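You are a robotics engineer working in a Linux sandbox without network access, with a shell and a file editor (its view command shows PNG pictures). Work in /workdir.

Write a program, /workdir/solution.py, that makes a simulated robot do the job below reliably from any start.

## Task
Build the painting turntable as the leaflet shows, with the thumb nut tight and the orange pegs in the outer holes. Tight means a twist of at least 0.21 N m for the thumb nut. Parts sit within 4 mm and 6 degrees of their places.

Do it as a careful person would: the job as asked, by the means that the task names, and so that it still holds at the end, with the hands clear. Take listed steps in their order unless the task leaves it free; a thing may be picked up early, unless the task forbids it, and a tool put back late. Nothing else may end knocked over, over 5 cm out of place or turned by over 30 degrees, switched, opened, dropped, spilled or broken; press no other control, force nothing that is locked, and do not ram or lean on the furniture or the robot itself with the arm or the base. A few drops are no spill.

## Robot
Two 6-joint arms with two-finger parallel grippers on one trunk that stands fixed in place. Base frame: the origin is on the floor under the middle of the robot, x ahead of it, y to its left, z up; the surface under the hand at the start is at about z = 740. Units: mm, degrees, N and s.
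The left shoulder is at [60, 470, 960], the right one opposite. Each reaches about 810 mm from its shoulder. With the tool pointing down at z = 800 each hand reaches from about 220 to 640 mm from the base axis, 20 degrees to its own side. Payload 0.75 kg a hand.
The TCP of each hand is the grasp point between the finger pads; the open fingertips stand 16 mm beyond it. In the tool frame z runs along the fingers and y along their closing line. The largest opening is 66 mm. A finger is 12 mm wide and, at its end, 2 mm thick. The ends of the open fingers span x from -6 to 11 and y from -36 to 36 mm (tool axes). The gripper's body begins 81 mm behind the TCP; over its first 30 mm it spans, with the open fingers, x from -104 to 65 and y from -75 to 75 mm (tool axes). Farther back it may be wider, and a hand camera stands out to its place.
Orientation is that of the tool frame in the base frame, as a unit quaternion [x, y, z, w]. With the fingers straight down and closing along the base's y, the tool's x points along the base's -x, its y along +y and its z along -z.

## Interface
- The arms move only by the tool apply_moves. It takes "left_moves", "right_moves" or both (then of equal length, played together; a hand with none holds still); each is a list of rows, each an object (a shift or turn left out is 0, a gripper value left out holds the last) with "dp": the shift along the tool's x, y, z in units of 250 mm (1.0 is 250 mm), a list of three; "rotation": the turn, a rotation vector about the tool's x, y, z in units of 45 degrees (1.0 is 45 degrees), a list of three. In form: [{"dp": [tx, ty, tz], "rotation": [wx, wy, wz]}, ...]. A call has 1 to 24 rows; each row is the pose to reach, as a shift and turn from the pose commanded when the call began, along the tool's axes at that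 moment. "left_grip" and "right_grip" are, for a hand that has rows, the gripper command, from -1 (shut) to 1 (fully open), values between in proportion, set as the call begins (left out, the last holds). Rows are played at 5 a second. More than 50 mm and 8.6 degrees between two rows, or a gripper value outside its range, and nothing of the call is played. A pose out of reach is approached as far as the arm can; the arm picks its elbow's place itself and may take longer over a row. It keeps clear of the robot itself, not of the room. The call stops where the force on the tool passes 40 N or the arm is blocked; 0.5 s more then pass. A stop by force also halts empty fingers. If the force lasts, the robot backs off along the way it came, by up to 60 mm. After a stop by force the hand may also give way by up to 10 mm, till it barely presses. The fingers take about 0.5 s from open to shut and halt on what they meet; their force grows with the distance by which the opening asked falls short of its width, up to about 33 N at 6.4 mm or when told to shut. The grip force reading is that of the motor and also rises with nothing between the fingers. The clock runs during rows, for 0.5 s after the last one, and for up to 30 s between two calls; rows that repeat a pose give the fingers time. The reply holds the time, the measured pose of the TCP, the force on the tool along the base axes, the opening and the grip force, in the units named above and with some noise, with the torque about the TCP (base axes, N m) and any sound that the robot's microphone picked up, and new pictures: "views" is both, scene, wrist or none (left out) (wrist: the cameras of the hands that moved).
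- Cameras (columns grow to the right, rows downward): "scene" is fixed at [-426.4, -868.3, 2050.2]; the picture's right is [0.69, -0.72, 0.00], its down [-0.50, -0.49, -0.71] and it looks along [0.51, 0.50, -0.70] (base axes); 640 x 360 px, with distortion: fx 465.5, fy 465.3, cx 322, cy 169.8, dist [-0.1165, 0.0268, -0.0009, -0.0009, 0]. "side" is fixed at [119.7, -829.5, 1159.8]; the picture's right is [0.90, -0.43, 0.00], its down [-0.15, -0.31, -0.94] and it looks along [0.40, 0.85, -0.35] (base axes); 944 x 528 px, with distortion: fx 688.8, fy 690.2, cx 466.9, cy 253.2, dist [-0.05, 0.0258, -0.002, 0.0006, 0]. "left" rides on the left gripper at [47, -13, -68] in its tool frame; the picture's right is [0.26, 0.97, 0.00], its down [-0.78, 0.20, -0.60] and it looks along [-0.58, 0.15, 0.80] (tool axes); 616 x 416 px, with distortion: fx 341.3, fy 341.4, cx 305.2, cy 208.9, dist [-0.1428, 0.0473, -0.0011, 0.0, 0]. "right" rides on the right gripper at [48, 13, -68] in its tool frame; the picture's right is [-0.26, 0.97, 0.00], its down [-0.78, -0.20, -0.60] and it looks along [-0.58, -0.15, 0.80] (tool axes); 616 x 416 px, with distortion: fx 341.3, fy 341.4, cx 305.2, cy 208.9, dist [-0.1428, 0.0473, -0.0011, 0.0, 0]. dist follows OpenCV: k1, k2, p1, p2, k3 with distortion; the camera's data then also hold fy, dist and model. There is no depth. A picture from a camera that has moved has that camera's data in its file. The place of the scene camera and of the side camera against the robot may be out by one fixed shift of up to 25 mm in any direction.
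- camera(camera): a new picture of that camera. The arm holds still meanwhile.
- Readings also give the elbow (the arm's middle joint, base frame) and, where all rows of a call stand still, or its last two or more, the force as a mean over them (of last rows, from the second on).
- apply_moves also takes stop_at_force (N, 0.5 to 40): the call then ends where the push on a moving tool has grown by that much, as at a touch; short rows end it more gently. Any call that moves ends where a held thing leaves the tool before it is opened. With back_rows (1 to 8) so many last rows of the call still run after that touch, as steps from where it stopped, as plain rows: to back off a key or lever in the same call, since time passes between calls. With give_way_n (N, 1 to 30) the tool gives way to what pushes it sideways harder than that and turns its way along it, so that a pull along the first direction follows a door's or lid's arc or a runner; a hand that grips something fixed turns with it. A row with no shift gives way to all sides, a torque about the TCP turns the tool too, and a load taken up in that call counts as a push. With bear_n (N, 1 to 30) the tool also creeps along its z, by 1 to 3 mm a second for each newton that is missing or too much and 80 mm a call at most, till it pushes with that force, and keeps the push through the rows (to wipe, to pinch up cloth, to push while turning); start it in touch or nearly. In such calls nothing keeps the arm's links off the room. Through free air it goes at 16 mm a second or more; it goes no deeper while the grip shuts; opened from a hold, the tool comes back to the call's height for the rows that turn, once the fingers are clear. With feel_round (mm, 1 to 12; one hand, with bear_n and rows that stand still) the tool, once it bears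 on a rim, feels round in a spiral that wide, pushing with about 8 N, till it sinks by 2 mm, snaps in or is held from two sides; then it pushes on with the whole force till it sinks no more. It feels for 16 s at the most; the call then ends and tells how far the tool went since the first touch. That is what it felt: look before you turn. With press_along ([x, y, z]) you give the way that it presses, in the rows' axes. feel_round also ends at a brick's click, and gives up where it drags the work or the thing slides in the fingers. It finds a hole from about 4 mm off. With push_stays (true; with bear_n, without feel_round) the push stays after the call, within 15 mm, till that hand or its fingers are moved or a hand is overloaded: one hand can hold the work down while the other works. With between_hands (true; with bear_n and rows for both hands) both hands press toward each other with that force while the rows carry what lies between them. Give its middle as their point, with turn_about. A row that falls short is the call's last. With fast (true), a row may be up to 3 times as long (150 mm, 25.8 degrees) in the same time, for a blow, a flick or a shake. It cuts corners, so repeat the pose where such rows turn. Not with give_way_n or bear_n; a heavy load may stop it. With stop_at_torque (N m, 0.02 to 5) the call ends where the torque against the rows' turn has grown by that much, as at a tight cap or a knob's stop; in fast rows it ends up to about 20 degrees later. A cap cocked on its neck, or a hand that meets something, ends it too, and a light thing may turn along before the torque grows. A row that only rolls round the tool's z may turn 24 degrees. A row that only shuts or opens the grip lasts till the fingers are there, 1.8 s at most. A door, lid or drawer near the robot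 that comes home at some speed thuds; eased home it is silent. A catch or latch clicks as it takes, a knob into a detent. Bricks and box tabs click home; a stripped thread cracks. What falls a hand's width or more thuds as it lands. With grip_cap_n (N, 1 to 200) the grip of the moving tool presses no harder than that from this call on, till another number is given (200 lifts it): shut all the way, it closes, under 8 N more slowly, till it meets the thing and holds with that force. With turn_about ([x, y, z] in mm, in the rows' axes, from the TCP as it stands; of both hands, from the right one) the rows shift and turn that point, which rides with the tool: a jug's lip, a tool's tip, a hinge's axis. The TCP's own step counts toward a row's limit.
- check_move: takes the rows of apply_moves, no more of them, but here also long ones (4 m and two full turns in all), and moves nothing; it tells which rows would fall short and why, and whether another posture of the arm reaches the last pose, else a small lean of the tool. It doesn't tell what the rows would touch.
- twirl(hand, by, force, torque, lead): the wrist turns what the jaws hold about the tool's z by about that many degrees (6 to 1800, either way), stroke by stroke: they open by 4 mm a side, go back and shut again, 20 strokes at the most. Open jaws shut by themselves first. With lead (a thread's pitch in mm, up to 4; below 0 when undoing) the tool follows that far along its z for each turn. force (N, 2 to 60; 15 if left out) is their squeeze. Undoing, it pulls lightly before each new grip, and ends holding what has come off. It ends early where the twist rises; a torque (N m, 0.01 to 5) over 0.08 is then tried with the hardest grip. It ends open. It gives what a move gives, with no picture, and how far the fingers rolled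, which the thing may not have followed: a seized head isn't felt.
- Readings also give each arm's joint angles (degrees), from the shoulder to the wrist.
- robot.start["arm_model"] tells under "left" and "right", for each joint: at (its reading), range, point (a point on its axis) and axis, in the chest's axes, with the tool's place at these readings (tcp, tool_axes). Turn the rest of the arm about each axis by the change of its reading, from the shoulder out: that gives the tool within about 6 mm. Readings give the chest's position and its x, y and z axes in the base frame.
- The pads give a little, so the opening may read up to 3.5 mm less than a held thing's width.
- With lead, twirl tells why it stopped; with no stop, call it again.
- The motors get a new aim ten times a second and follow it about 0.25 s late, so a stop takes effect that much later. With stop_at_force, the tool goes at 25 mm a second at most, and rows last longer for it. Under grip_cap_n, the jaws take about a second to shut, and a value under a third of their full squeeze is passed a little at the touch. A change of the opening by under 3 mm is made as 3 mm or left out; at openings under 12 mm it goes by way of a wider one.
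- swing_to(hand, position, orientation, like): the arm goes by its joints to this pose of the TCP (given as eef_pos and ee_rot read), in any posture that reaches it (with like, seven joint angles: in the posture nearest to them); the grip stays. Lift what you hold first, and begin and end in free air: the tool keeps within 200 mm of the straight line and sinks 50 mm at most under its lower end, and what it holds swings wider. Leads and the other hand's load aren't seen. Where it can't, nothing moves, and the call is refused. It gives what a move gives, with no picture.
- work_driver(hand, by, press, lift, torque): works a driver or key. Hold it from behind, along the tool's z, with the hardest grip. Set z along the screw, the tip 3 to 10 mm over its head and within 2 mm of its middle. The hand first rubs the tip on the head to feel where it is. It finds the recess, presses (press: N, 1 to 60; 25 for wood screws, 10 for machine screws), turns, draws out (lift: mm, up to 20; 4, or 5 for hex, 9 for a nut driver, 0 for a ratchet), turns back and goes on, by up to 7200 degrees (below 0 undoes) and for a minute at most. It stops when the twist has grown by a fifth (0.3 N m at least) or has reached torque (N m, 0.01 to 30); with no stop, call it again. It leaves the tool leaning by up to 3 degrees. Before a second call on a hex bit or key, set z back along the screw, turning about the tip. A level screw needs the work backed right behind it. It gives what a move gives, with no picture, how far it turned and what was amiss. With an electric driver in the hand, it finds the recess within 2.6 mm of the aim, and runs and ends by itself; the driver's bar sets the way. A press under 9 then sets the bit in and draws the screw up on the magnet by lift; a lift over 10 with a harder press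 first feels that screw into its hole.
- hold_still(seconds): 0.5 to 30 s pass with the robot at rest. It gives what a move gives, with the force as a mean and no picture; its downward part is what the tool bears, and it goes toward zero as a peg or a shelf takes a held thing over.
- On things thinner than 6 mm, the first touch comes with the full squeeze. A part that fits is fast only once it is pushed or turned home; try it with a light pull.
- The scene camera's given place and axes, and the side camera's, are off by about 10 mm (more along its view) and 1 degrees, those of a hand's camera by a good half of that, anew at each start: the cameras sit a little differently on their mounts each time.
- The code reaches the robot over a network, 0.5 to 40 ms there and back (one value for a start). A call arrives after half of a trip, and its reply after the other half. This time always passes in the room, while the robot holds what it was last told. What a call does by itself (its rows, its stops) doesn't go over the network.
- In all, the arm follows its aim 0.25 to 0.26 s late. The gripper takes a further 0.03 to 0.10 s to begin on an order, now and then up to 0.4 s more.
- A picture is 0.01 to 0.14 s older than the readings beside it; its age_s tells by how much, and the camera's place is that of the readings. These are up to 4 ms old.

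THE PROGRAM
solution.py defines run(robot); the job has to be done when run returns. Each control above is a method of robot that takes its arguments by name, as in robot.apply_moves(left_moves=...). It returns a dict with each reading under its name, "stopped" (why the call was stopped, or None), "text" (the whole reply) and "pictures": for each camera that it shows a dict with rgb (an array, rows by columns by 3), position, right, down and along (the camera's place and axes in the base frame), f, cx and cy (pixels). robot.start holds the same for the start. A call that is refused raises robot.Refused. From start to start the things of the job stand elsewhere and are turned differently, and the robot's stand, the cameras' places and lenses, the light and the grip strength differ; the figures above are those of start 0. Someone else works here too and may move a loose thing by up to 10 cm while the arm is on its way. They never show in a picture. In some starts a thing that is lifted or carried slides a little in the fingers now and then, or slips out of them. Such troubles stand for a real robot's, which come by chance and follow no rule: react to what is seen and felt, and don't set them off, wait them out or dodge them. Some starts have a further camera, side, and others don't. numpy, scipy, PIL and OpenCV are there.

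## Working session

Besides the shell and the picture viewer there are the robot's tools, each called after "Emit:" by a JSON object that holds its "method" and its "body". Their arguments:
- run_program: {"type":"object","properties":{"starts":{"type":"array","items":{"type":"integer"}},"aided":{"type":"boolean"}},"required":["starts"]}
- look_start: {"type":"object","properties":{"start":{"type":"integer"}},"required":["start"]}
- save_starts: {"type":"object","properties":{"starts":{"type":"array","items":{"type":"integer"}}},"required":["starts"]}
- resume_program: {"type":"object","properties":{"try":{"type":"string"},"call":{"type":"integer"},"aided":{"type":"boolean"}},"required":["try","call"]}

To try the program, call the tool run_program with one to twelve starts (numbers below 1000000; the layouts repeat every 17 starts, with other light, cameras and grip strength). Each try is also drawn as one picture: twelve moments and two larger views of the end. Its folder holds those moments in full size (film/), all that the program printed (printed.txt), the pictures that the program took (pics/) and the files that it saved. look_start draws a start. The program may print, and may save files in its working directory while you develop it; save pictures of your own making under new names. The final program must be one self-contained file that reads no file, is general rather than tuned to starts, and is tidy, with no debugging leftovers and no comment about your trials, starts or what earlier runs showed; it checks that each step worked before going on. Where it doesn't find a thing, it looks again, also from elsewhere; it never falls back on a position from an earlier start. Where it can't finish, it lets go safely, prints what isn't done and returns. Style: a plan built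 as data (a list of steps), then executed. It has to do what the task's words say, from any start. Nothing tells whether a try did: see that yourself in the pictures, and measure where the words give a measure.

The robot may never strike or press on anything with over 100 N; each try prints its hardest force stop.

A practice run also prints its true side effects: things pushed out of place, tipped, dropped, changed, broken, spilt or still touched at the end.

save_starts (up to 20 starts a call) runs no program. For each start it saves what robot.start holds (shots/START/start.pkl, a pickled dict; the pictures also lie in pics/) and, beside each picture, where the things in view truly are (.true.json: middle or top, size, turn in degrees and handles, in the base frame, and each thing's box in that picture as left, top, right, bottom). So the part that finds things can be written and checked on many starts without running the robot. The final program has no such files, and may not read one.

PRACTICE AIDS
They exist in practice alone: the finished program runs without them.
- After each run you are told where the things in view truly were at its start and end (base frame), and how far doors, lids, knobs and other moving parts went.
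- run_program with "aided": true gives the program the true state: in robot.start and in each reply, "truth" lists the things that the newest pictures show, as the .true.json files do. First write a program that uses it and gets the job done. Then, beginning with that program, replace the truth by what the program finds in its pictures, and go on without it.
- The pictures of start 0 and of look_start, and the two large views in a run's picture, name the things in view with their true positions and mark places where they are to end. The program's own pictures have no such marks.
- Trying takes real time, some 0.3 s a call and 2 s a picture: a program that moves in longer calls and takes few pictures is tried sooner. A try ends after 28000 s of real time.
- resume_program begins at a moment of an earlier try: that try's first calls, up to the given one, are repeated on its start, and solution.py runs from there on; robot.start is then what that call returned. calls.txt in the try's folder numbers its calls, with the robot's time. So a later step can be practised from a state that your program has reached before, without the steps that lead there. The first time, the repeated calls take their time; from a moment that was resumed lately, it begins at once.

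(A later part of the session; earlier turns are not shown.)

```bash
cd /workdir && wc -l src/*.py && cat dev/runner.py && cat build.py && cat dev/hooks.py && cat src/a_geometry.py src/b_arm.py
```

```text
  100 src/a_geometry.py
  204 src/b_arm.py
  295 src/c_shapes.py
  249 src/d_picture.py
  124 src/e_calibration.py
  225 src/f_finding.py
  320 src/g_handling.py
  160 src/h_building.py
  376 src/i_fitting.py
   43 src/j_plan.py
 2096 total
import os
os.environ.setdefault('OMP_NUM_THREADS','1'); os.environ.setdefault('OPENBLAS_NUM_THREADS','1')
import sys,pickle,time,json,traceback,io
import sol
from sol import *
cv2.setNumThreads(1)
class Proxy:
    def __init__(s,robot): s.r=robot; s.start=robot.start; s.Refused=robot.Refused
    def __getattr__(s,name):
        f=getattr(s.r,name)
        def g(**k):
            sol.CALLS[0]+=1; r=f(**k)
            t=r.get('text','')
            for l in t.splitlines():
                if any(w in l.lower() for w in ('sound','heard','stopped','reach','slid','left the')): note('!!',l[:200])
            return r
        return g
SHARED={'shape:'+s.name:s for s in list(KINDS)+[BASE,LEAFLET,RACK,STAND,hand_shape(22)]}
class P(pickle.Pickler):
    def persistent_id(s,o):
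        if isinstance(o,Proxy): return 'robot'
        if isinstance(o,Shape) and o.name!='hand': return 'shape:'+o.name
def load(f,robot):
    class U(pickle.Unpickler):
        def persistent_load(s,i): return robot if i=='robot' else SHARED[i]
    return U(open(f,'rb')).load()
def save(b,f):
    for a in b.arms.values(): a.reply={k:v for k,v in a.reply.items() if k!='pictures'}
    P(open(f,'wb')).dump(b)
def run(robot):
    cfg=json.load(open('/workdir/dev/cfg.json')); robot=Proxy(robot); sol.LOG[0]=open('log.txt','w'); t0=time.time()
    first=0
    if cfg.get('state'):
        b=load(cfg['state'],robot); first,sol.CALLS[0]=map(int,os.path.basename(cfg['state'])[:-4].split('_')[1:])
        first=cfg.get('first',first)
        for a in b.arms.values(): a.__dict__.setdefault('station',None); a.__dict__.setdefault('free_height',740)
        for t in cfg.get('do',[]): exec(t,dict(vars(sol),b=b))
    else: b=Builder(robot)
    if cfg.get('script'):
        exec(open(cfg['script']).read(),dict(vars(sol),b=b,robot=robot,save=save)); return
    sol.TRIES=cfg.get('tries',sol.TRIES)
    for i in range(first,min(len(PLAN),cfg.get('last',99))):
        note('=== step',i,PLAN[i][0],'wall %.0f cpu %.0f'%(time.time()-t0,time.process_time()))
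        try:
            if not b.carry_out(PLAN[i]): print('failed in step',i); b.stand_clear(); return
        except Exception: note(traceback.format_exc()); print('crashed in step',i,traceback.format_exc()[-400:]); return
        save(b,'state_%d_%d.pkl'%(i+1,sol.CALLS[0]))
    if not cfg.get('last'): b.stand_clear()
    print('done wall %.0f cpu %.0f calls %d'%(time.time()-t0,time.process_time(),sol.CALLS[0]))
import glob,sys,re
src=''.join(open(f).read() for f in sorted(glob.glob('/workdir/src/[a-z]_*.py')))
open('/workdir/dev/sol.py','w').write(src+'\n\n'+open('/workdir/dev/hooks.py').read())
clean=''.join(l for l in src.splitlines(True) if not l.rstrip().endswith('# dbg'))
open('/workdir/dev/final.py','w').write(clean)
if 'final' in sys.argv: open('/workdir/solution.py','w').write(clean)
import os as _os, time as _time
np.set_printoptions(suppress=True,precision=2,linewidth=200)
LOG=[None]; CALLS=[0]; SHOTS=[0]
def _fmt(x):
    if isinstance(x,Fit): return '[%s m%.2f s%.2f t%.2f]'%(_fmt(x.pose),x.match,x.seen,x.tint)
    if isinstance(x,np.ndarray) and x.shape==(4,4): return '(%.1f %.1f %.1f y%.1f l%.1f)'%(*at(x),yaw_of(x),lean_of(x))
    if isinstance(x,(float,np.floating)): return '%.2f'%x
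    return str(x)
def note(*a):
    if LOG[0]: LOG[0].write('%4d '%CALLS[0]+' '.join(map(_fmt,a))+'\n'); LOG[0].flush()
def trace(arm,pose,learn,force):
    e=arm.miss(pose); r=pose[:3,:3]@step_of(inv(pose)@arm.pose)[3:]
    note('      .',arm.side[0],'z%.1f'%at(pose)[2],'e',e.round(1),'r',r.round(1),'dq',(arm.joints-arm.goal).round(2),'tr',(arm.command-arm.joints).round(1),'F',arm.force.round(0),'' if learn else 'hold',np.array(force).round(0) if np.any(force) else '')
def snap(name,p,items,others=None):
    if not LOG[0]: return
    im=cv2.resize((255*(p.rgb[...,::-1]/255.)**.7).astype('u1'),None,fx=2,fy=2,interpolation=cv2.INTER_CUBIC)
    for (shape,pose),col in zip(items,[(0,0,255),(255,255,0),(255,0,255)]*5):
        si=Sight(p,shape,pose,NO_SOLIDS if others is None else others)
        for u in p.project(put(pose,si.edges[:,:3])):
            u=u*2+.5; cv2.circle(im,(int(u[0]*16),int(u[1]*16)),20,col,-1,cv2.LINE_AA,4)
    cv2.putText(im,'%d %s'%(CALLS[0],name),(5,25),0,.9,(0,255,255),2)
    _os.makedirs('snaps',exist_ok=True); cv2.imwrite('snaps/%04d_%s.jpg'%(CALLS[0],name.replace(' ','_')),im)
    import copy,pickle as _pk
    q=copy.copy(p); q.arm=copy.copy(p.arm); q.arm.robot=None; q.arm.reply=None; q.arm.load=None
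    _pk.dump((q,[(sh.name,po) for sh,po in items],others),open('snaps/%04d_%s.pkl'%(CALLS[0],name.replace(' ','_')),'wb'))
"""Builds the painting turntable with two arms and their hand cameras.

The hands first calibrate themselves on the white base. The base is then drawn
into the reach of both arms, each part is found, taken, measured in the hand and
set in its place in the leaflet's order, and every step is checked by sight or feel.
Lengths are in mm, angles in degrees and poses are 4 x 4 matrices.
"""
import itertools
from dataclasses import dataclass
from functools import lru_cache

import cv2
import numpy as np
from scipy.spatial import ConvexHull
from scipy.spatial.transform import Rotation

TABLE = 740.0
UP = np.array([0.0, 0.0, 1.0])
norm = np.linalg.norm
inv = np.linalg.inv


class Trouble(Exception):
    """A step has not worked."""


# ---------------------------------------------------------------- geometry

def shift(x=0.0, y=0.0, z=0.0):
    pose = np.eye(4)
    pose[:3, 3] = x, y, z
    return pose


def turn(axis, degrees):
    """A turn about the x, y or z axis."""
    i, j = {'x': (1, 2), 'y': (2, 0), 'z': (0, 1)}[axis]
    c, s = np.cos(np.radians(degrees)), np.sin(np.radians(degrees))
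    pose = np.eye(4)
    pose[i, i], pose[i, j], pose[j, i], pose[j, j] = c, -s, s, c
    return pose


def motion(step):
    """The pose of a shift and a rotation vector, six numbers."""
    pose = shift(*step[:3])
    pose[:3, :3] = cv2.Rodrigues(np.radians(np.asarray(step[3:6], float)))[0]
    return pose


def step_of(pose):
    """The inverse of motion."""
    return np.r_[pose[:3, 3], Rotation.from_matrix(pose[:3, :3]).as_rotvec(degrees=True)]


def put(pose, points):
    return np.asarray(points, float) @ pose[:3, :3].T + pose[:3, 3]


def at(pose):
    return pose[:3, 3]


def unit(vectors):
    vectors = np.asarray(vectors, float)
    return vectors / np.maximum(norm(vectors, axis=-1, keepdims=True), 1e-9)


def bearing_of(vector):
    return np.degrees(np.arctan2(vector[1], vector[0]))


def yaw_of(pose):
    return bearing_of(pose[:3, 0])


def lean_of(pose):
    return np.degrees(np.arccos(np.clip(pose[2, 2], -1, 1)))


def wrap(degrees, period=360.0):
    return (degrees + period / 2) % period - period / 2


def lifted(pose, height):
    return shift(z=height) @ pose


def between(start, end, share):
    """The pose that lies this share of the straight way from start to end."""
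    return start @ motion(step_of(inv(start) @ end) * share)


def spread(half, step):
    """Values from -half to half, through 0, about a step apart."""
    count = int(np.ceil(half / step - 1e-9))
    return np.linspace(-half, half, 2 * count + 1)


DOWN = turn('y', 180)


# ---------------------------------------------------------------- the arms

UPPER_ARM = np.array([59.55, 0.0, 300.0])
FOREARM, HAND = 300.0, 199.75
JOINT_LOW = np.array([-170.0, -95.0, 29.0, -150.0, 16.0, -169.0])
JOINT_HIGH = np.array([170.0, 66.5, 168.0, 150.0, 120.0, 169.0])
STIFFNESS = np.array([0.75, 4.6, 4.0, 0.25, 1.5, 0.15])    # N m per degree
FRICTION = np.array([0.12, 0.7, 0.25, 0.05, 0.1, 0.1])    # degrees that a joint trails
SAG = np.array([0.0, 0.2, 0.0, 0.0, 0.0, 0.0])
RUN_UP = np.array([0.5, 1.6, 1.0, 0.8, 0.8, 0.8])
TIP = np.array([2.4, 0.0, 16.0])
WIDEST = 66.0


class Arm:
    """One arm: its kinematics, its calibration and its moves.

    Joint angles are kept as the motors read them; poses are true ones, that is
    with the calibrated offsets of the joints applied.
    """

    def __init__(self, robot, side):
        self.robot, self.side = robot, side
        start = robot.start
        self.shoulder = np.add(start['chest position'], start['arm_model'][side]['point'][1])
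        self.sign = 1 if side == 'left' else -1
        self.offsets = np.zeros(6)
        self.bias = -SAG
        self.white = np.full(3, 190.0)
        self.read(start)
        self.start_afresh()
        self.load = self.station = None
        self.free_height = TABLE
        self.mount = inv(self.chain(self.joints)[-1]) @ camera_pose(start['pictures'][side])

    def start_afresh(self):
        self.command, self.goal = self.joints.copy(), self.joints.copy()
        self.heading = np.zeros(6)

    def chain(self, joints):
        """The frames of the shoulder, the elbow, the wrist and the tool."""
        shoulder = shift(*self.shoulder) @ turn('z', joints[0]) @ turn('y', joints[1])
        elbow = shoulder @ shift(*UPPER_ARM) @ turn('y', joints[2])
        wrist = elbow @ shift(z=FOREARM) @ turn('z', joints[3]) @ turn('y', joints[4])
        return shoulder, elbow, wrist, wrist @ shift(z=HAND) @ turn('z', joints[5])

    def solve(self, pose):
        """The joint angles of a tool pose, elbow up; None where it is too far."""
        wrist = at(pose) - pose[:3, 2] * HAND - self.shoulder
        upper, crook = norm(UPPER_ARM), np.arctan2(UPPER_ARM[0], UPPER_ARM[2])
        cosine = (wrist @ wrist - upper ** 2 - FOREARM ** 2) / (2 * upper * FOREARM)
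        if cosine > 1:
            return None
        bend = np.arccos(cosine)
        rise = np.arctan2(norm(wrist[:2]), wrist[2])
        rise -= np.arctan2(FOREARM * np.sin(bend), upper + FOREARM * np.cos(bend))
        waist = bearing_of(wrist)
        rest = (turn('z', waist) @ turn('y', np.degrees(rise + bend))).T @ pose
        return np.array([waist, np.degrees(rise - crook), np.degrees(bend + crook),
                         bearing_of(rest[:2, 2]), lean_of(rest),
                         bearing_of([-rest[2, 0], rest[2, 1]])])

    def pose_at(self, joints):
        return self.chain(joints + self.offsets)[-1]

    def joints_for(self, pose, slack=0.0):
        """The motor angles of a true pose; None outside the working range."""
        joints = self.solve(pose)
        if joints is None:
            return None
        joints = joints - self.offsets
        inside = np.all(joints >= JOINT_LOW - slack) and np.all(joints <= JOINT_HIGH + slack)
        return joints if inside else None

    @property
    def pose(self):
        return self.pose_at(self.joints)

    @property
    def hand(self):
        return hand_shape(round(self.width))

    def read(self, reply):
        pose = shift(*reply[self.side + '_eef_pos'])
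        pose[:3, :3] = Rotation.from_quat(reply[self.side + '_ee_rot']).as_matrix()
        self.joints = self.solve(pose)
        self.width = reply[self.side + '_gripper_width']
        self.force = np.array(reply.get(self.side + '_mean force', reply[self.side + '_force']))
        self.reply = reply

    def play(self, commands, **options):
        """Sends joint commands as rows of tool poses."""
        for first in range(0, len(commands), 24):
            part = commands[first:first + 24]
            back = inv(self.chain(self.command)[-1])
            steps = [step_of(back @ self.chain(joints)[-1]) for joints in part]
            rows = [{'dp': list(s[:3] / 250), 'rotation': list(s[3:] / 45)} for s in steps]
            self.read(self.robot.apply_moves(**{self.side + '_moves': rows}, **options))
            self.command = part[-1]
            if self.reply['stopped'] or any('out of reach' in key for key in self.reply):
                self.start_afresh()
                raise Trouble('the %s arm was stopped' % self.side)

    def rows_to(self, start, end, pace):
        """Joint commands from start to end, no more than pace mm apart."""
        for count in itertools.count(1):
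            rows = np.linspace(start, end, count + 1)
            poses = [self.chain(joints)[-1] for joints in rows]
            steps = np.array([step_of(inv(a) @ b) for a, b in zip(poses, poses[1:])])
            if (norm(steps[:, :3], axis=1).max() <= pace
                    and norm(steps[:, 3:], axis=1).max() <= min(8.0, pace / 4)):
                return list(rows[1:])

    def aim(self, goal, noticed):
        """The command for a goal: it leads each joint by what that joint trails."""
        self.heading = np.where(np.abs(goal - self.goal) > noticed, np.sign(goal - self.goal), self.heading)
        self.goal = goal
        return goal + self.bias + self.heading * FRICTION

    def follow(self, waypoints, paces):
        rows = [self.command]
        for joints, pace in zip(waypoints, paces):
            rows += self.rows_to(rows[-1], self.aim(joints, 0.25), pace)
            rows.append(rows[-1])
        self.play(rows[1:])
        likely = self.joints - SAG + self.heading * FRICTION
        note('  lag', self.side, (at(self.pose_at(likely)) - at(self.pose_at(self.command))).round(1))  # dbg
        if norm(at(self.pose_at(likely)) - at(self.pose_at(self.command))) > 9:    # the robot has eased its aim
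            self.command, self.bias = likely, -SAG

    def needed(self, pose):
        joints = self.joints_for(pose, slack=1.5)
        if joints is None:
            raise Trouble('a place is out of the reach of the %s arm' % self.side)
        return joints

    def yielding(self, force):
        """How far the commands must lead the soft joints to push with this force."""
        levers = [(at(self.pose_at(self.joints + 0.1 * nudge)) - at(self.pose)) / np.radians(0.1)
                  for nudge in np.eye(6)]
        return np.array(levers) @ force / 1000 / STIFFNESS

    def steer(self, pose, learn=0.0, force=(0, 0, 0), pace=6.0):
        """A short straight move, with a push on top; a share of its miss is made up from then on."""
        command = self.aim(self.needed(pose), 0.05) + self.yielding(force)
        self.play(self.rows_to(self.command, command, pace), give_way_n=30)
        self.bias = self.bias + learn * (self.goal - self.joints)
        trace(self, pose, learn, force)  # dbg

    def peck(self, pose, clear=0.0, learn=0.0):
        """Comes straight down on a pose, after a run-up that is done clear mm above it.

        The joints stick and slip on small corrections, but trail alike after like moves.
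        """
        heights = np.linspace(clear + 10, 0, int(np.ceil(clear / 5)) + 3)
        path = [self.needed(lifted(pose, height)) for height in heights]
        self.goal, self.heading = path[-1], np.where(path[-1] - path[-2] < -0.015, -1.0, 1.0)
        back = 0.4 * (path[0] - path[1]) - self.heading * RUN_UP
        rows = [joints + self.bias + self.heading * FRICTION
                for joints in [path[0] + back] * 2 + [path[0] + back / 2] + path]
        self.play(self.rows_to(self.command, rows[0], 12.0) + rows[1:], give_way_n=30)
        self.bias = self.bias + learn * (self.goal - self.joints)
        trace(self, pose, learn, 0)  # dbg

    def sink(self, pose, heights):
        """Goes straight on through these heights above a pose, with no new aim."""
        path = np.array([self.needed(lifted(pose, height)) for height in heights])
        self.play(list(self.command + path[1:] - path[0]), give_way_n=30)
        self.goal = path[-1]
        trace(self, lifted(pose, heights[-1]), 0, 0)  # dbg

    def tug(self, pose):
        """Adds the way to a pose to the command, so that the pull grows until something gives."""
        self.play(self.rows_to(self.command, self.command + self.needed(pose) - self.joints, 6.0), give_way_n=30)

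    def roll(self, angle):
        """Turns the wrist alone; returns the twist that it then meets, in N m."""
        self.play(self.rows_to(self.command, self.command + angle * np.eye(6)[5], 32.0), give_way_n=30)
        self.goal[5] = self.joints[5]
        return (self.reply[self.side + '_ft_torque'][2] + STIFFNESS[5] * (self.command - self.joints)[5]) / 2

    def relax(self):
        """Stops pushing."""
        self.goal, self.heading = self.joints.copy(), np.zeros(6)
        self.steer(self.pose, pace=8.0)

    def miss(self, pose, point=TIP):
        return put(self.pose, point) - put(pose, point)

    def settle(self, pose, within=0.6, point=TIP):
        """Pecks until a point that rides with the tool comes down near enough its place."""
        for learn in (0.9, 0.6, 0.5, 0.4, 0.4):
            self.peck(pose, learn=learn)
            if learn < 0.9 and norm(self.miss(pose, point) * (1, 1, 0.25), axis=-1).max() < within:
                break

    def grip(self, width):
        self.play([self.command] * 3, **{self.side + '_grip': float(np.clip(2 * width / WIDEST - 1, -1, 1))})

    def look(self):
        self.play([self.command], views='wrist')
        return Picture(self)
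```

```bash
cd /workdir && cat src/c_shapes.py src/d_picture.py
```

```text
# ---------------------------------------------------------------- shapes

MOST_FACES = 18
FAR = 30.0


def solid(corners):
    """The face planes of a convex body, padded to one length."""
    planes = np.unique(ConvexHull(corners).equations.round(5), axis=0)
    return planes[np.arange(MOST_FACES) % len(planes)]


def cuboid(xs, ys, zs):
    return np.array(list(itertools.product(xs, ys, zs)), float)


def ring(radius, z, count, x=0.0, y=0.0):
    angles = np.arange(count) * 2 * np.pi / count
    return np.c_[x + radius * np.cos(angles), y + radius * np.sin(angles), np.full(count, z)]


def distance_to(solids, points):
    """For each point, about how far it lies outside the nearest of the solids."""
    return (solids[..., :3] @ points.T + solids[..., 3:]).max(1).min(0)


class Shape:
    """A rigid thing: convex solids, edges that a camera sees, and coloured spots."""

    def __init__(self, name, colour=None, spacing=2.0):
        self.name, self.colour, self.spacing = name, colour, spacing
        self.solids = np.zeros((0, MOST_FACES, 4))
        self.skin = np.zeros((0, 3))
        self.edges = np.zeros((0, 7))
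        self.spots = np.zeros((0, 3))
        self.drums = []

    def body(self, corners):
        self.solids = np.r_[self.solids, [solid(corners)]]
        self.skin = np.r_[self.skin, corners]

    def samples(self, a, b, weight):
        a, b = np.array(a, float), np.array(b, float)
        count = max(1, round(norm(b - a) / self.spacing))
        points = a + (b - a) * (np.arange(count)[:, None] + 0.5) / count
        return np.c_[points, np.tile(np.r_[unit(b - a), weight], (count, 1))]

    def line(self, a, b, weight=1.0):
        self.edges = np.r_[self.edges, self.samples(a, b, weight)]

    def loop(self, corners, weight=1.0):
        for a, b in zip(corners, np.roll(corners, -1, 0)):
            self.line(a, b, weight)

    def rectangle(self, xs, ys, z, weight=1.0):
        self.loop(cuboid(xs, ys, [z])[[0, 1, 3, 2]], weight)

    def circle(self, radius, z, x=0.0, y=0.0, weight=1.0):
        count = max(10, round(2 * np.pi * radius / self.spacing))
        tangents = np.cross(UP, ring(1, 0, count))
        self.edges = np.r_[self.edges, np.c_[ring(radius, z, count, x, y), tangents,
                                             np.full(count, weight)]]

    def block(self, xs, ys, zs, top=1.0, sides=0.5, bottom=0.5):
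        self.body(cuboid(xs, ys, zs))
        self.rectangle(xs, ys, zs[1], top)
        self.rectangle(xs, ys, zs[0], bottom)
        for x, y in itertools.product(xs, ys):
            self.line((x, y, zs[0]), (x, y, zs[1]), sides)

    def drum(self, radius, zs, top=1.0, sides=1.0, bottom=1.0):
        self.body(np.r_[ring(radius, zs[0], 16), ring(radius, zs[1], 16)])
        self.circle(radius, zs[1], weight=top)
        self.circle(radius, zs[0], weight=bottom)
        self.drums.append((radius, zs, sides))

    def paint(self, *points):
        self.spots = np.vstack([self.spots, *points])

    def join(self, other, pose):
        self.solids = np.r_[self.solids, other.solids_at(pose)]
        self.skin = np.r_[self.skin, put(pose, other.skin)]
        points, directions, weights = np.split(other.edges, [3, 6], 1)
        self.edges = np.r_[self.edges, np.c_[put(pose, points), directions @ pose[:3, :3].T, weights]]

    def outline(self, eye):
        """The edge samples as seen from the eye: point, direction and weight."""
        edges = [self.edges]
        for radius, zs, weight in self.drums:
            if norm(eye[:2]) > 1.5 * radius:
                half = np.degrees(np.arccos(radius / norm(eye[:2])))
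                for angle in bearing_of(eye) + np.array([half, -half]):
                    ends = put(turn('z', angle), cuboid([radius], [0], zs))
                    edges.append(self.samples(*ends, weight))
        edges = np.vstack(edges)
        return edges[edges[:, 6] > 0]

    @property
    def size(self):
        return np.ptp(self.skin[:, :2], axis=0).max()

    def solids_at(self, pose):
        return self.solids @ inv(pose)

    def points_at(self, pose):
        return put(pose, np.r_[self.skin, self.edges[:, :3]])

    def gap_to(self, points):
        """How near these points, given in its own axes, come to it; FAR at the most."""
        near = np.all((points > self.skin.min(0) - FAR) & (points < self.skin.max(0) + FAR), axis=1)
        return min(distance_to(self.solids, points[near]).min(), FAR) if near.any() else FAR


BASE_HEIGHT, SOCKETS, PIN_HEIGHT = 28.0, 100.0, 29.0
BEARING_HEIGHT, HUB_BODY, HUB_HEIGHT = 9.0, 26.0, 48.0
ARM_HEIGHT, OUTER_HOLE = 12.0, 72.0
PEG_PIN, PEG_COLLAR, PEG_HEIGHT = 10.0, 16.0, 33.0
NUT_HEIGHT = 16.0
POST_HEIGHT = 96.0
PANEL_HALF, PANEL_HEIGHT = 94.0, 80.0
STRIP_HEIGHT = 17.0


def base_shape():
    """Its origin is the middle of the top face; the other parts' is at the bottom."""
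    shape = Shape('base', 'grey', 5.0)
    shape.block((-120, 120), (-120, 120), (-BASE_HEIGHT, 0), sides=0, bottom=0.2)
    for x, y in itertools.product((-SOCKETS, SOCKETS), repeat=2):
        shape.rectangle((x - 12, x + 12), (y - 12, y + 12), 0)
    shape.spacing = 2.0
    shape.drum(4.9, (0, PIN_HEIGHT - 3), top=0, bottom=0.5)
    return shape


def bearing_shape():
    shape = Shape('bearing', 'red')
    shape.drum(15, (0, 9), top=0.5, sides=0.2, bottom=0.2)
    shape.circle(12.5, 9)
    shape.circle(8, 9)
    shape.paint(ring(10.3, 9, 20))
    return shape


def hub_shape():
    shape = Shape('hub', 'grey', 2.5)
    shape.drum(29, (0, HUB_BODY), sides=0.2, bottom=0.2)
    shape.spacing = 2.0
    shape.drum(4, (HUB_BODY, HUB_HEIGHT), top=0.3, sides=0.7, bottom=0.5)
    for x, y in itertools.product((-16, 16), repeat=2):
        shape.block((x - 4, x + 4), (y - 4, y + 4), (HUB_BODY, HUB_BODY + 8), 0.6, 0.6, 0.6)
    shape.paint(ring(26, HUB_BODY, 20), ring(12, HUB_BODY, 8))
    return shape


def cross_arm_shape():
    """With its notch up."""
    shape = Shape('cross arm', 'wood', 3.0)
    for sign in (-1, 1):
        xs = sorted((sign * 11.3, sign * 85))
        shape.block(xs, (-11, 11), (0, ARM_HEIGHT), top=0, sides=0.4, bottom=0)
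        shape.line((sign * 11.3, -11, ARM_HEIGHT), (sign * 11.3, 11, ARM_HEIGHT), 0.6)
        for z in (0, ARM_HEIGHT):
            shape.line((sign * 85, -11, z), (sign * 85, 11, z))
            for x, radius in itertools.product((46, OUTER_HOLE), (3.2, 4.6)):
                sunk = (4.6 - radius) * (1 if z == 0 else -1)
                shape.circle(radius, z + sunk, sign * x, weight=0.5)
            shape.paint(cuboid(sign * np.array([18, 28, 36, 55, 63, 81]), (-7, 7), [z]))
        shape.line((-85, sign * 11, 0), (85, sign * 11, 0))
        for y in (-11, 11):
            shape.line((xs[0], y, ARM_HEIGHT), (xs[1], y, ARM_HEIGHT))
    shape.block((-11.3, 11.3), (-11, 11), (0, 6), top=0.4, sides=0, bottom=0)
    shape.circle(4.6, 0)
    shape.circle(4.6, 6, weight=0.6)
    return shape


def nut_shape():
    shape = Shape('thumb nut', 'black')
    rims = [put(turn('z', 15), ring(16, z, 12)) for z in (0, NUT_HEIGHT)]
    shape.body(np.vstack(rims))
    shape.drums.append((15.8, (0, NUT_HEIGHT), 0.5))
    for rim, weight in zip(rims, (0.5, 1.0)):
        shape.loop(rim, weight)
        shape.circle(4.2, rim[0, 2], weight=0.7)
    shape.paint(ring(11, NUT_HEIGHT, 14), ring(11, 0, 14), ring(15.5, NUT_HEIGHT / 2, 12))
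    return shape


def peg_shape():
    shape = Shape('peg', 'orange', 1.5)
    shape.drum(2.9, (0, PEG_PIN), top=0, sides=0.7, bottom=0.3)
    shape.drum(9, (PEG_PIN, PEG_COLLAR), top=0.7)
    shape.drum(6.5, (PEG_COLLAR, PEG_HEIGHT), bottom=0.3)
    shape.paint(ring(4, PEG_HEIGHT, 6), ring(9, 13, 10), ring(7.7, PEG_COLLAR, 8),
                ring(6.5, 21, 8), ring(6.5, 29, 8))
    return shape


def strip_shape():
    shape = Shape('peg strip', 'wood', 4.0)
    shape.block((-95, 95), (-20, 20), (0, STRIP_HEIGHT))
    for x in (-67.5, -22.5, 22.5, 67.5):
        shape.circle(3.6, STRIP_HEIGHT, x, weight=0.5)
    shape.paint(cuboid(np.linspace(-88, 88, 9), (-15, 15), [STRIP_HEIGHT]))
    return shape


def post_shape():
    shape = Shape('post', 'grey', 1.8)
    shape.body(cuboid((-10, 10), (-10, 10), (0, POST_HEIGHT)))
    side = [(10, -10, 0), (10, -2.4, 0), (5, -2.4, 0), (5, 2.4, 0), (10, 2.4, 0)]
    section = np.vstack([put(turn('z', angle), side) for angle in (0, 90, 180, 270)])
    shape.loop(section + UP * POST_HEIGHT)
    shape.loop(section, 0.6)
    shape.spacing = 5.0
    for x, y, _ in section[np.abs(section).max(1) > 9]:
        shape.line((x, y, 0), (x, y, POST_HEIGHT), 0.7)
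    shape.paint(*[cuboid((-r, r), (-r, r), (0, POST_HEIGHT)) for r in (2, 5, 8)])
    return shape


def panel_shape():
    shape = Shape('panel', 'blue', 4.0)
    half = np.array([(PANEL_HALF - 4, 0, 0), (PANEL_HALF, 0, 4), (PANEL_HALF, 0, PANEL_HEIGHT - 4),
                     (PANEL_HALF - 4, 0, PANEL_HEIGHT)])
    faces = [np.r_[half, half[::-1] * (-1, 1, 1)] + (0, y, 0) for y in (-1.5, 1.5)]
    shape.body(np.vstack(faces))
    for face in faces:
        for a, b, weight in zip(face, np.roll(face, -1, 0), (1, 0.7, 1, 1, 1, 0.7, 1, 0.3)):
            shape.line(a, b, weight)
    shape.spacing = 1.5
    for a, b in zip(*faces):
        shape.line(a, b)
    shape.paint(cuboid(np.linspace(-88, 88, 9), (-1.5, 1.5), (20, 50, 75)))
    return shape


def leaflet_shape():
    """Its origin is the middle of the sheet's lower edge."""
    shape = Shape('leaflet', 'grey', 8.0)
    foot, top = cuboid([0], (-210, 210), [0]), cuboid([148.5], (210, -210), [257.2])
    shape.loop(np.r_[foot, top])
    shape.body(np.r_[foot, top, top * (1, 1, 0)])
    return shape


def block_shape(name, xs, ys, zs, spacing):
    shape = Shape(name, spacing=spacing)
    shape.block(xs, ys, zs)
    return shape


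def finger_pieces(width, side):
    """The corners of the convex pieces of one finger, in the tool's axes."""
    sections = [((-2.5, 7.5), (-0.2, 1.3), 15.8), ((-10, 11.9), (1.8, 10.4), -5),
                ((-21, 18), (4.5, 23.5), -34), ((-30, 28), (6, 30), -50),
                ((-22, 22), (6, 30), -76)]
    slices = [cuboid(xs, side * (np.array(ys) + width / 2), [z]) for xs, ys, z in sections]
    return [np.r_[a, b] for a, b in zip(slices, slices[1:])]


def fingertips_shape(width):
    shape = Shape('fingertips', spacing=1.2)
    for side in (-1, 1):
        outline = np.array([(-13.4, 2.9, -15), (-2.4, -0.2, 15.8), (7.5, -0.2, 15.8),
                            (7.5, 1.2, 15.8), (11.7, 10.3, -5)])
        outline[:, 1] = side * (outline[:, 1] + width / 2)
        for a, b, weight in zip(outline, outline[1:], (0.3, 2.0, 0.0, 0.6)):
            shape.line(a, b, weight)
    return shape


@lru_cache(None)
def hand_shape(width):
    """The fingers, the rail, both camera housings and the wrist."""
    shape = Shape('hand', spacing=7.0)
    pieces = finger_pieces(width, -1) + finger_pieces(width, 1)
    pieces += [cuboid((-24, 24), (-77, 77), (-100, -76)), cuboid((20, 65), (-24, 24), (-95, -72)),
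               cuboid((-118, -40), (-26, 26), (-140, -97)), cuboid((-40, 40), (-40, 40), (-230, -100))]
    for corners in pieces:
        shape.body(corners)
        for i, j in itertools.combinations(range(8), 2):
            if i ^ j in (1, 2, 4):
                shape.line(corners[i], corners[j])
    return shape


BASE, BEARING, HUB, CROSS_ARM = base_shape(), bearing_shape(), hub_shape(), cross_arm_shape()
NUT, PEG, STRIP, POST, PANEL = nut_shape(), peg_shape(), strip_shape(), post_shape(), panel_shape()
LEAFLET = leaflet_shape()
RACK = block_shape('rack', (-72, 72), (-73, 73), (0, 28), 12.0)
STAND = block_shape('robot stand', (-300, 178), (-700, 700), (0, 98), 500.0)
NO_SOLIDS = np.zeros((0, MOST_FACES, 4))


# ---------------------------------------------------------------- pictures

COLOUR_MIX = np.array([[0.33, 0.34, 0.33], [0.8, -0.8, 0.0], [0.0, -0.6, 0.6]], np.float32)

# The ranges of log(red / green), log(blue / green) and brightness, against the base's white.
COLOURS = {
    'red': ((0.6, 9), (-0.45, 0.3), (0.2, 9)),
    'orange': ((0.5, 9), (-9, -0.4), (0.15, 9)),
    'wood': ((0.05, 0.58), (-9, -0.17), (0.2, 9)),
    'grey': ((-0.1, 0.12), (-0.08, 0.2), (0.2, 9)),
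    'black': ((-0.16, 0.3), (-0.3, 0.4), (-1, 0.33)),
    'blue': ((-9, -0.05), (0.18, 9), (0.0, 9)),
}


def camera_pose(picture):
    u, _, v = np.linalg.svd(np.array([picture['right'], picture['down'], picture['along']]).T)
    pose = shift(*picture['position'])
    pose[:3, :3] = u @ v
    return pose


def sample(image, pixels):
    """The image at these pixels, given as rows by columns by 2; 0 outside it."""
    pixels = np.asarray(pixels, np.float32)
    return cv2.remap(image, pixels[..., 0], pixels[..., 1], cv2.INTER_LINEAR)


def cover(mask, pixels):
    """Clears the convex patch of a mask that these pixels span."""
    cv2.fillConvexPoly(mask, cv2.convexHull(np.clip(pixels, -9999, 9999).round().astype(np.int32)), 0)


class Picture:
    """A picture of a hand camera, with the arm's state when it was taken."""

    def __init__(self, arm):
        data = arm.reply['pictures'][arm.side]
        self.arm, self.joints, self.width = arm, arm.joints.copy(), arm.width
        self.rgb = np.ascontiguousarray(data['rgb'])
        self.focal = np.array([data['f'], data.get('fy', data['f'])])
        self.centre = np.array([data['cx'], data['cy']])
        self.distortion = data.get('dist', np.zeros(5))
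        self.place()

    def place(self, hide_fingers=True):
        """Sets the camera's pose and the fingers' mask from the calibration."""
        self.tool = self.arm.pose_at(self.joints)
        self.pose = self.tool @ self.arm.mount
        Picture.grain.cache_clear()
        free = np.ones(self.rgb.shape[:2], np.uint8)
        if hide_fingers:
            for side in (-1, 1):
                for corners in finger_pieces(self.width, side)[:3]:
                    cover(free, self.project(put(self.tool, corners), reach=1.1))
        self.free = cv2.erode(free, np.ones((5, 5)), borderValue=0)

    def project(self, points, reach=2.0):
        local = (points - at(self.pose)) @ self.pose[:3, :3]
        flat = local[..., :2] / np.maximum(local[..., 2:], 3.0)
        x, y = flat[..., 0], flat[..., 1]
        k1, k2, p1, p2, _ = self.distortion
        r = np.minimum(x * x + y * y, reach)
        skew = np.stack([2 * p1 * x * y + p2 * (r + 2 * x * x),
                         2 * p2 * x * y + p1 * (r + 2 * y * y)], -1)
        flat = flat * (1 + k1 * r + k2 * r * r)[..., None] + skew * (r < reach)[..., None]
        return flat * self.focal + self.centre

    def scale(self, point):
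        """Pixels to the mm at this point."""
        return self.focal[0] / max(norm(point - at(self.pose)), 30.0)

    def in_view(self, points):
        return sample(self.free, self.project(points)[None])[0] > 0

    def unblocked(self, points, solids):
        """Whether the camera's ray to each point misses all the solids."""
        if not len(solids):
            return np.ones(len(points), bool)
        eye = at(self.pose)
        outside = (solids[..., :3] @ eye + solids[..., 3] + 0.3)[..., None]
        slope = solids[..., :3] @ (points - eye).T
        share = -outside / np.where(np.abs(slope) < 1e-9, 1e-9, slope)
        enters = np.where(slope < 0, share, 0).max(1)
        leaves = np.where(slope >= 0, share, 1).min(1)
        return ~((enters > 0) & (enters < np.minimum(leaves, 1))).any(0)

    @lru_cache(6)
    def mixed(self):
        return cv2.GaussianBlur(self.rgb.astype(np.float32) @ COLOUR_MIX.T, (0, 0), 0.6)

    @lru_cache(16)
    def grain(self, blur):
        """How clear an edge is at each pixel, times (cos, sin) of twice its direction."""
        if blur:
            return cv2.GaussianBlur(self.grain(0), (0, 0), blur) * np.float32(0.8 + 0.4 * blur)
        level = 8 * (self.mixed()[..., :1] + 25)
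        gx, gy = cv2.Sobel(self.mixed(), -1, 1, 0) / level, cv2.Sobel(self.mixed(), -1, 0, 1) / level
        total = np.ones(3, np.float32)
        xx, yy, xy = (gx * gx) @ total, (gy * gy) @ total, (gx * gy) @ total
        return np.dstack([xx - yy, 2 * xy]) * (self.free / (xx + yy + 0.05 ** 2))[..., None]

    @lru_cache(24)
    def colour(self, name):
        """How well each pixel has the named colour, from 0 to 1."""
        smooth = cv2.GaussianBlur(self.rgb, (0, 0), 0.8)
        red, green, blue = cv2.split(smooth / self.arm.white.astype(np.float32) + 0.02)
        measures = np.log(red / green), np.log(blue / green), np.maximum(np.maximum(red, green), blue)
        share = self.free.astype(np.float32)
        for values, (low, high), soft in zip(measures, COLOURS[name], (0.08, 0.08, 0.1)):
            share *= np.clip(0.5 + np.minimum(values - low, high - values) / soft, 0, 1)
        if name == 'grey':
            share[smooth.min(2) > 235] = 1
        return share

    def edge_near(self, pixels, normals, reach):
        """How far along each normal the best edge lies, and whether there is one."""
        steps = np.arange(-reach - 1.5, reach + 1.6, 0.5)
        lines = pixels[:, None] + steps[:, None] * normals[:, None]
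        along = normals[:, None, ::-1] * (1, -1)
        profile = sum(sample(self.mixed(), lines + k * along) for k in (-1, 0, 1)) / 3
        change = norm(profile[:, 4:] - profile[:, :-4], axis=2)
        clear = (change / (profile[:, 2:-2, 0] + 25))[:, 1:-1]
        before, here, after = change[:, :-2], change[:, 1:-1], change[:, 2:]
        peak = (here >= before) & (here > after) & (here > 5) & (clear > 0.06)
        peak &= sample(self.free, lines[:, 3:-3]) > 0
        steps = steps[3:-3]
        merit = peak * np.sqrt(np.minimum(clear, 0.6)) * np.exp(-(steps / reach) ** 2)
        best = np.arange(len(pixels)), merit.argmax(1)
        bend = np.minimum(before[best] - 2 * here[best] + after[best], -1e-6)
        return steps[best[1]] + 0.25 * (before[best] - after[best]) / bend, merit[best] > 0


class Sight:
    """What one picture can show of a shape at a pose, and how that shifts with the pose."""

    def __init__(self, picture, shape, pose, others=NO_SOLIDS):
        self.picture, self.shape = picture, shape
        edges = shape.outline(put(inv(pose), at(picture.pose)))
        points = put(pose, np.r_[edges[:, :3], shape.spots])
        seen = picture.unblocked(points, shape.solids_at(pose))
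        self.whole = edges[seen[:len(edges)], 6].sum()
        seen &= picture.in_view(points)
        if seen.any():
            seen[seen] = picture.unblocked(points[seen], others)
        self.edges, self.spots = edges[seen[:len(edges)]], shape.spots[seen[len(edges):]]
        self.weights = self.edges[:, 6]

    def trace(self, points, pose, pivot):
        """The points' pixels, and their change with a small step in the pivot's axes."""
        points = put(pose, points)
        moved = self.picture.project(points + 0.1 * np.r_[[[0, 0, 0]], pivot[:3, :3].T][:, None])
        slopes = (moved[1:] - moved[0]).transpose(1, 2, 0) / 0.1
        turns = np.radians(np.cross(put(inv(pivot), points)[:, None], slopes))
        return moved[0], np.concatenate([slopes, turns], 2)

    def trace_edges(self, pose, pivot):
        pixels, slopes = self.trace(self.edges[:, :3], pose, pivot)
        along = np.einsum('nij,nj->ni', slopes[..., :3], self.edges[:, 3:6] @ (inv(pivot) @ pose)[:3, :3].T)
        return pixels, unit(along[:, ::-1] * (1, -1)), slopes


@dataclass
class Fit:
    pose: np.ndarray
    match: float          # the share of the visible edges that were found where expected
    seen: float           # the share of the edges that the best picture could show
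    tint: float           # how well the spots have the shape's colour
    certainty: np.ndarray  # the information matrix of a step in the pivot's axes

    def good(self, match=0.5, seen=0.2, tint=0.4):
        return self.match >= match and self.seen >= seen and self.tint >= tint

    def sure(self, seen):
        """Enough for a thing that is expected there; glare may hide its colour."""
        return self.good(0.45, seen, 0.25) or self.good(0.6, seen, 0.0)


def grid(**halves):
    """Steps on a grid; each named axis has its half range and spacing."""
    axes = [spread(*halves[name]) if name in halves else [0.0]
            for name in ('x', 'y', 'z', 'rx', 'ry', 'rz')]
    return np.array(list(itertools.product(*axes)))


def seek(shape, poses, pictures, steps, fineness, others=NO_SOLIDS, pivot=None):
    """The best of the poses, each tried with all the small steps, and its score."""
    best = -np.inf, poses[0]
    for pose in poses:
        frame = shift(*at(pose)) if pivot is None else pivot
        lines, spots, weight, count = np.zeros(len(steps)), np.zeros(len(steps)), 15.0, 3.0
        for picture in pictures:
            sight = Sight(picture, shape, pose, others)
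            if len(sight.edges) < 5:
                continue
            blur = 2.0 ** np.clip(round(np.log2(0.6 * fineness * picture.scale(at(pose)))), 0, 3)
            pixels, normals, slopes = sight.trace_edges(pose, frame)
            wanted = np.c_[normals[:, 0] ** 2 - normals[:, 1] ** 2, 2 * normals.prod(1)]
            grain = sample(picture.grain(blur), pixels + np.tensordot(steps, slopes, (1, 2)))
            lines += np.minimum((grain * wanted).sum(2), 0.8) @ sight.weights
            weight += sight.weights.sum()
            if len(sight.spots):
                pixels, slopes = sight.trace(sight.spots, pose, frame)
                spots += sample(picture.colour(shape.colour),
                                pixels + np.tensordot(steps, slopes, (1, 2))).sum(1)
                count += len(pixels)
        scores = lines / weight + 0.5 * spots / count
        if scores.max() > best[0]:
            best = scores.max(), frame @ motion(steps[scores.argmax()]) @ inv(frame) @ pose
    return best[1], best[0]


def refine(views, pose, doubt, others=NO_SOLIDS, pivot=None, reach=2.0):
    """Draws a pose onto the edges in the views, which are pairs of picture and shape.

    doubt is how far the pose may be out along and about the pivot's axes; reach is
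    how far, in mm, the edges are first looked for.
    """
    pivot = shift(*at(pose)) if pivot is None else pivot
    prior, step, start = np.diag(1 / np.square(doubt)), np.zeros(6), pose
    for share in (1.0, 0.7, 0.5, 0.3, 0.0, 0.0):
        if share in (1.0, 0.3):
            sights = [Sight(picture, shape, pose, others) for picture, shape in views]
            sights = [sight for sight in sights if len(sight.edges) >= 5]
        if not sights:
            return Fit(start, 0.0, 0.0, 0.0, np.zeros((6, 6)))
        found = []
        for sight in sights:
            pixels, normals, slopes = sight.trace_edges(pose, pivot)
            span = round(max(2.0, share * reach * sight.picture.scale(at(pivot))))
            offsets, there = sight.picture.edge_near(pixels, normals, span)
            found.append(np.c_[np.einsum('ni,nij->nj', normals, slopes), offsets,
                               there * sight.weights, np.full(len(pixels), 0.4 * span)])
        rows, offsets, weights, width = np.split(np.vstack(found), [6, 7, 8], 1)
        change = np.zeros(6)
        for _ in range(4):
            misses = offsets - rows @ change[:, None]
            weighted = rows * weights / (1 + (misses / width) ** 2) ** 2
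            certainty = weighted.T @ rows
            change = np.linalg.solve(certainty + prior, weighted.T @ offsets[:, 0] - prior @ step)
        step += change
        pose = pivot @ motion(step) @ inv(pivot) @ start
    tints = [sample(s.picture.colour(s.shape.colour), s.picture.project(put(pose, s.spots))[None])[0]
             for s in sights if len(s.spots)]
    return Fit(pose, weights[np.abs(misses) < 1.2].sum() / sum(s.weights.sum() for s in sights),
               max(s.weights.sum() / s.whole for s in sights),
               np.concatenate(tints).mean() if tints else 1.0, certainty)
```

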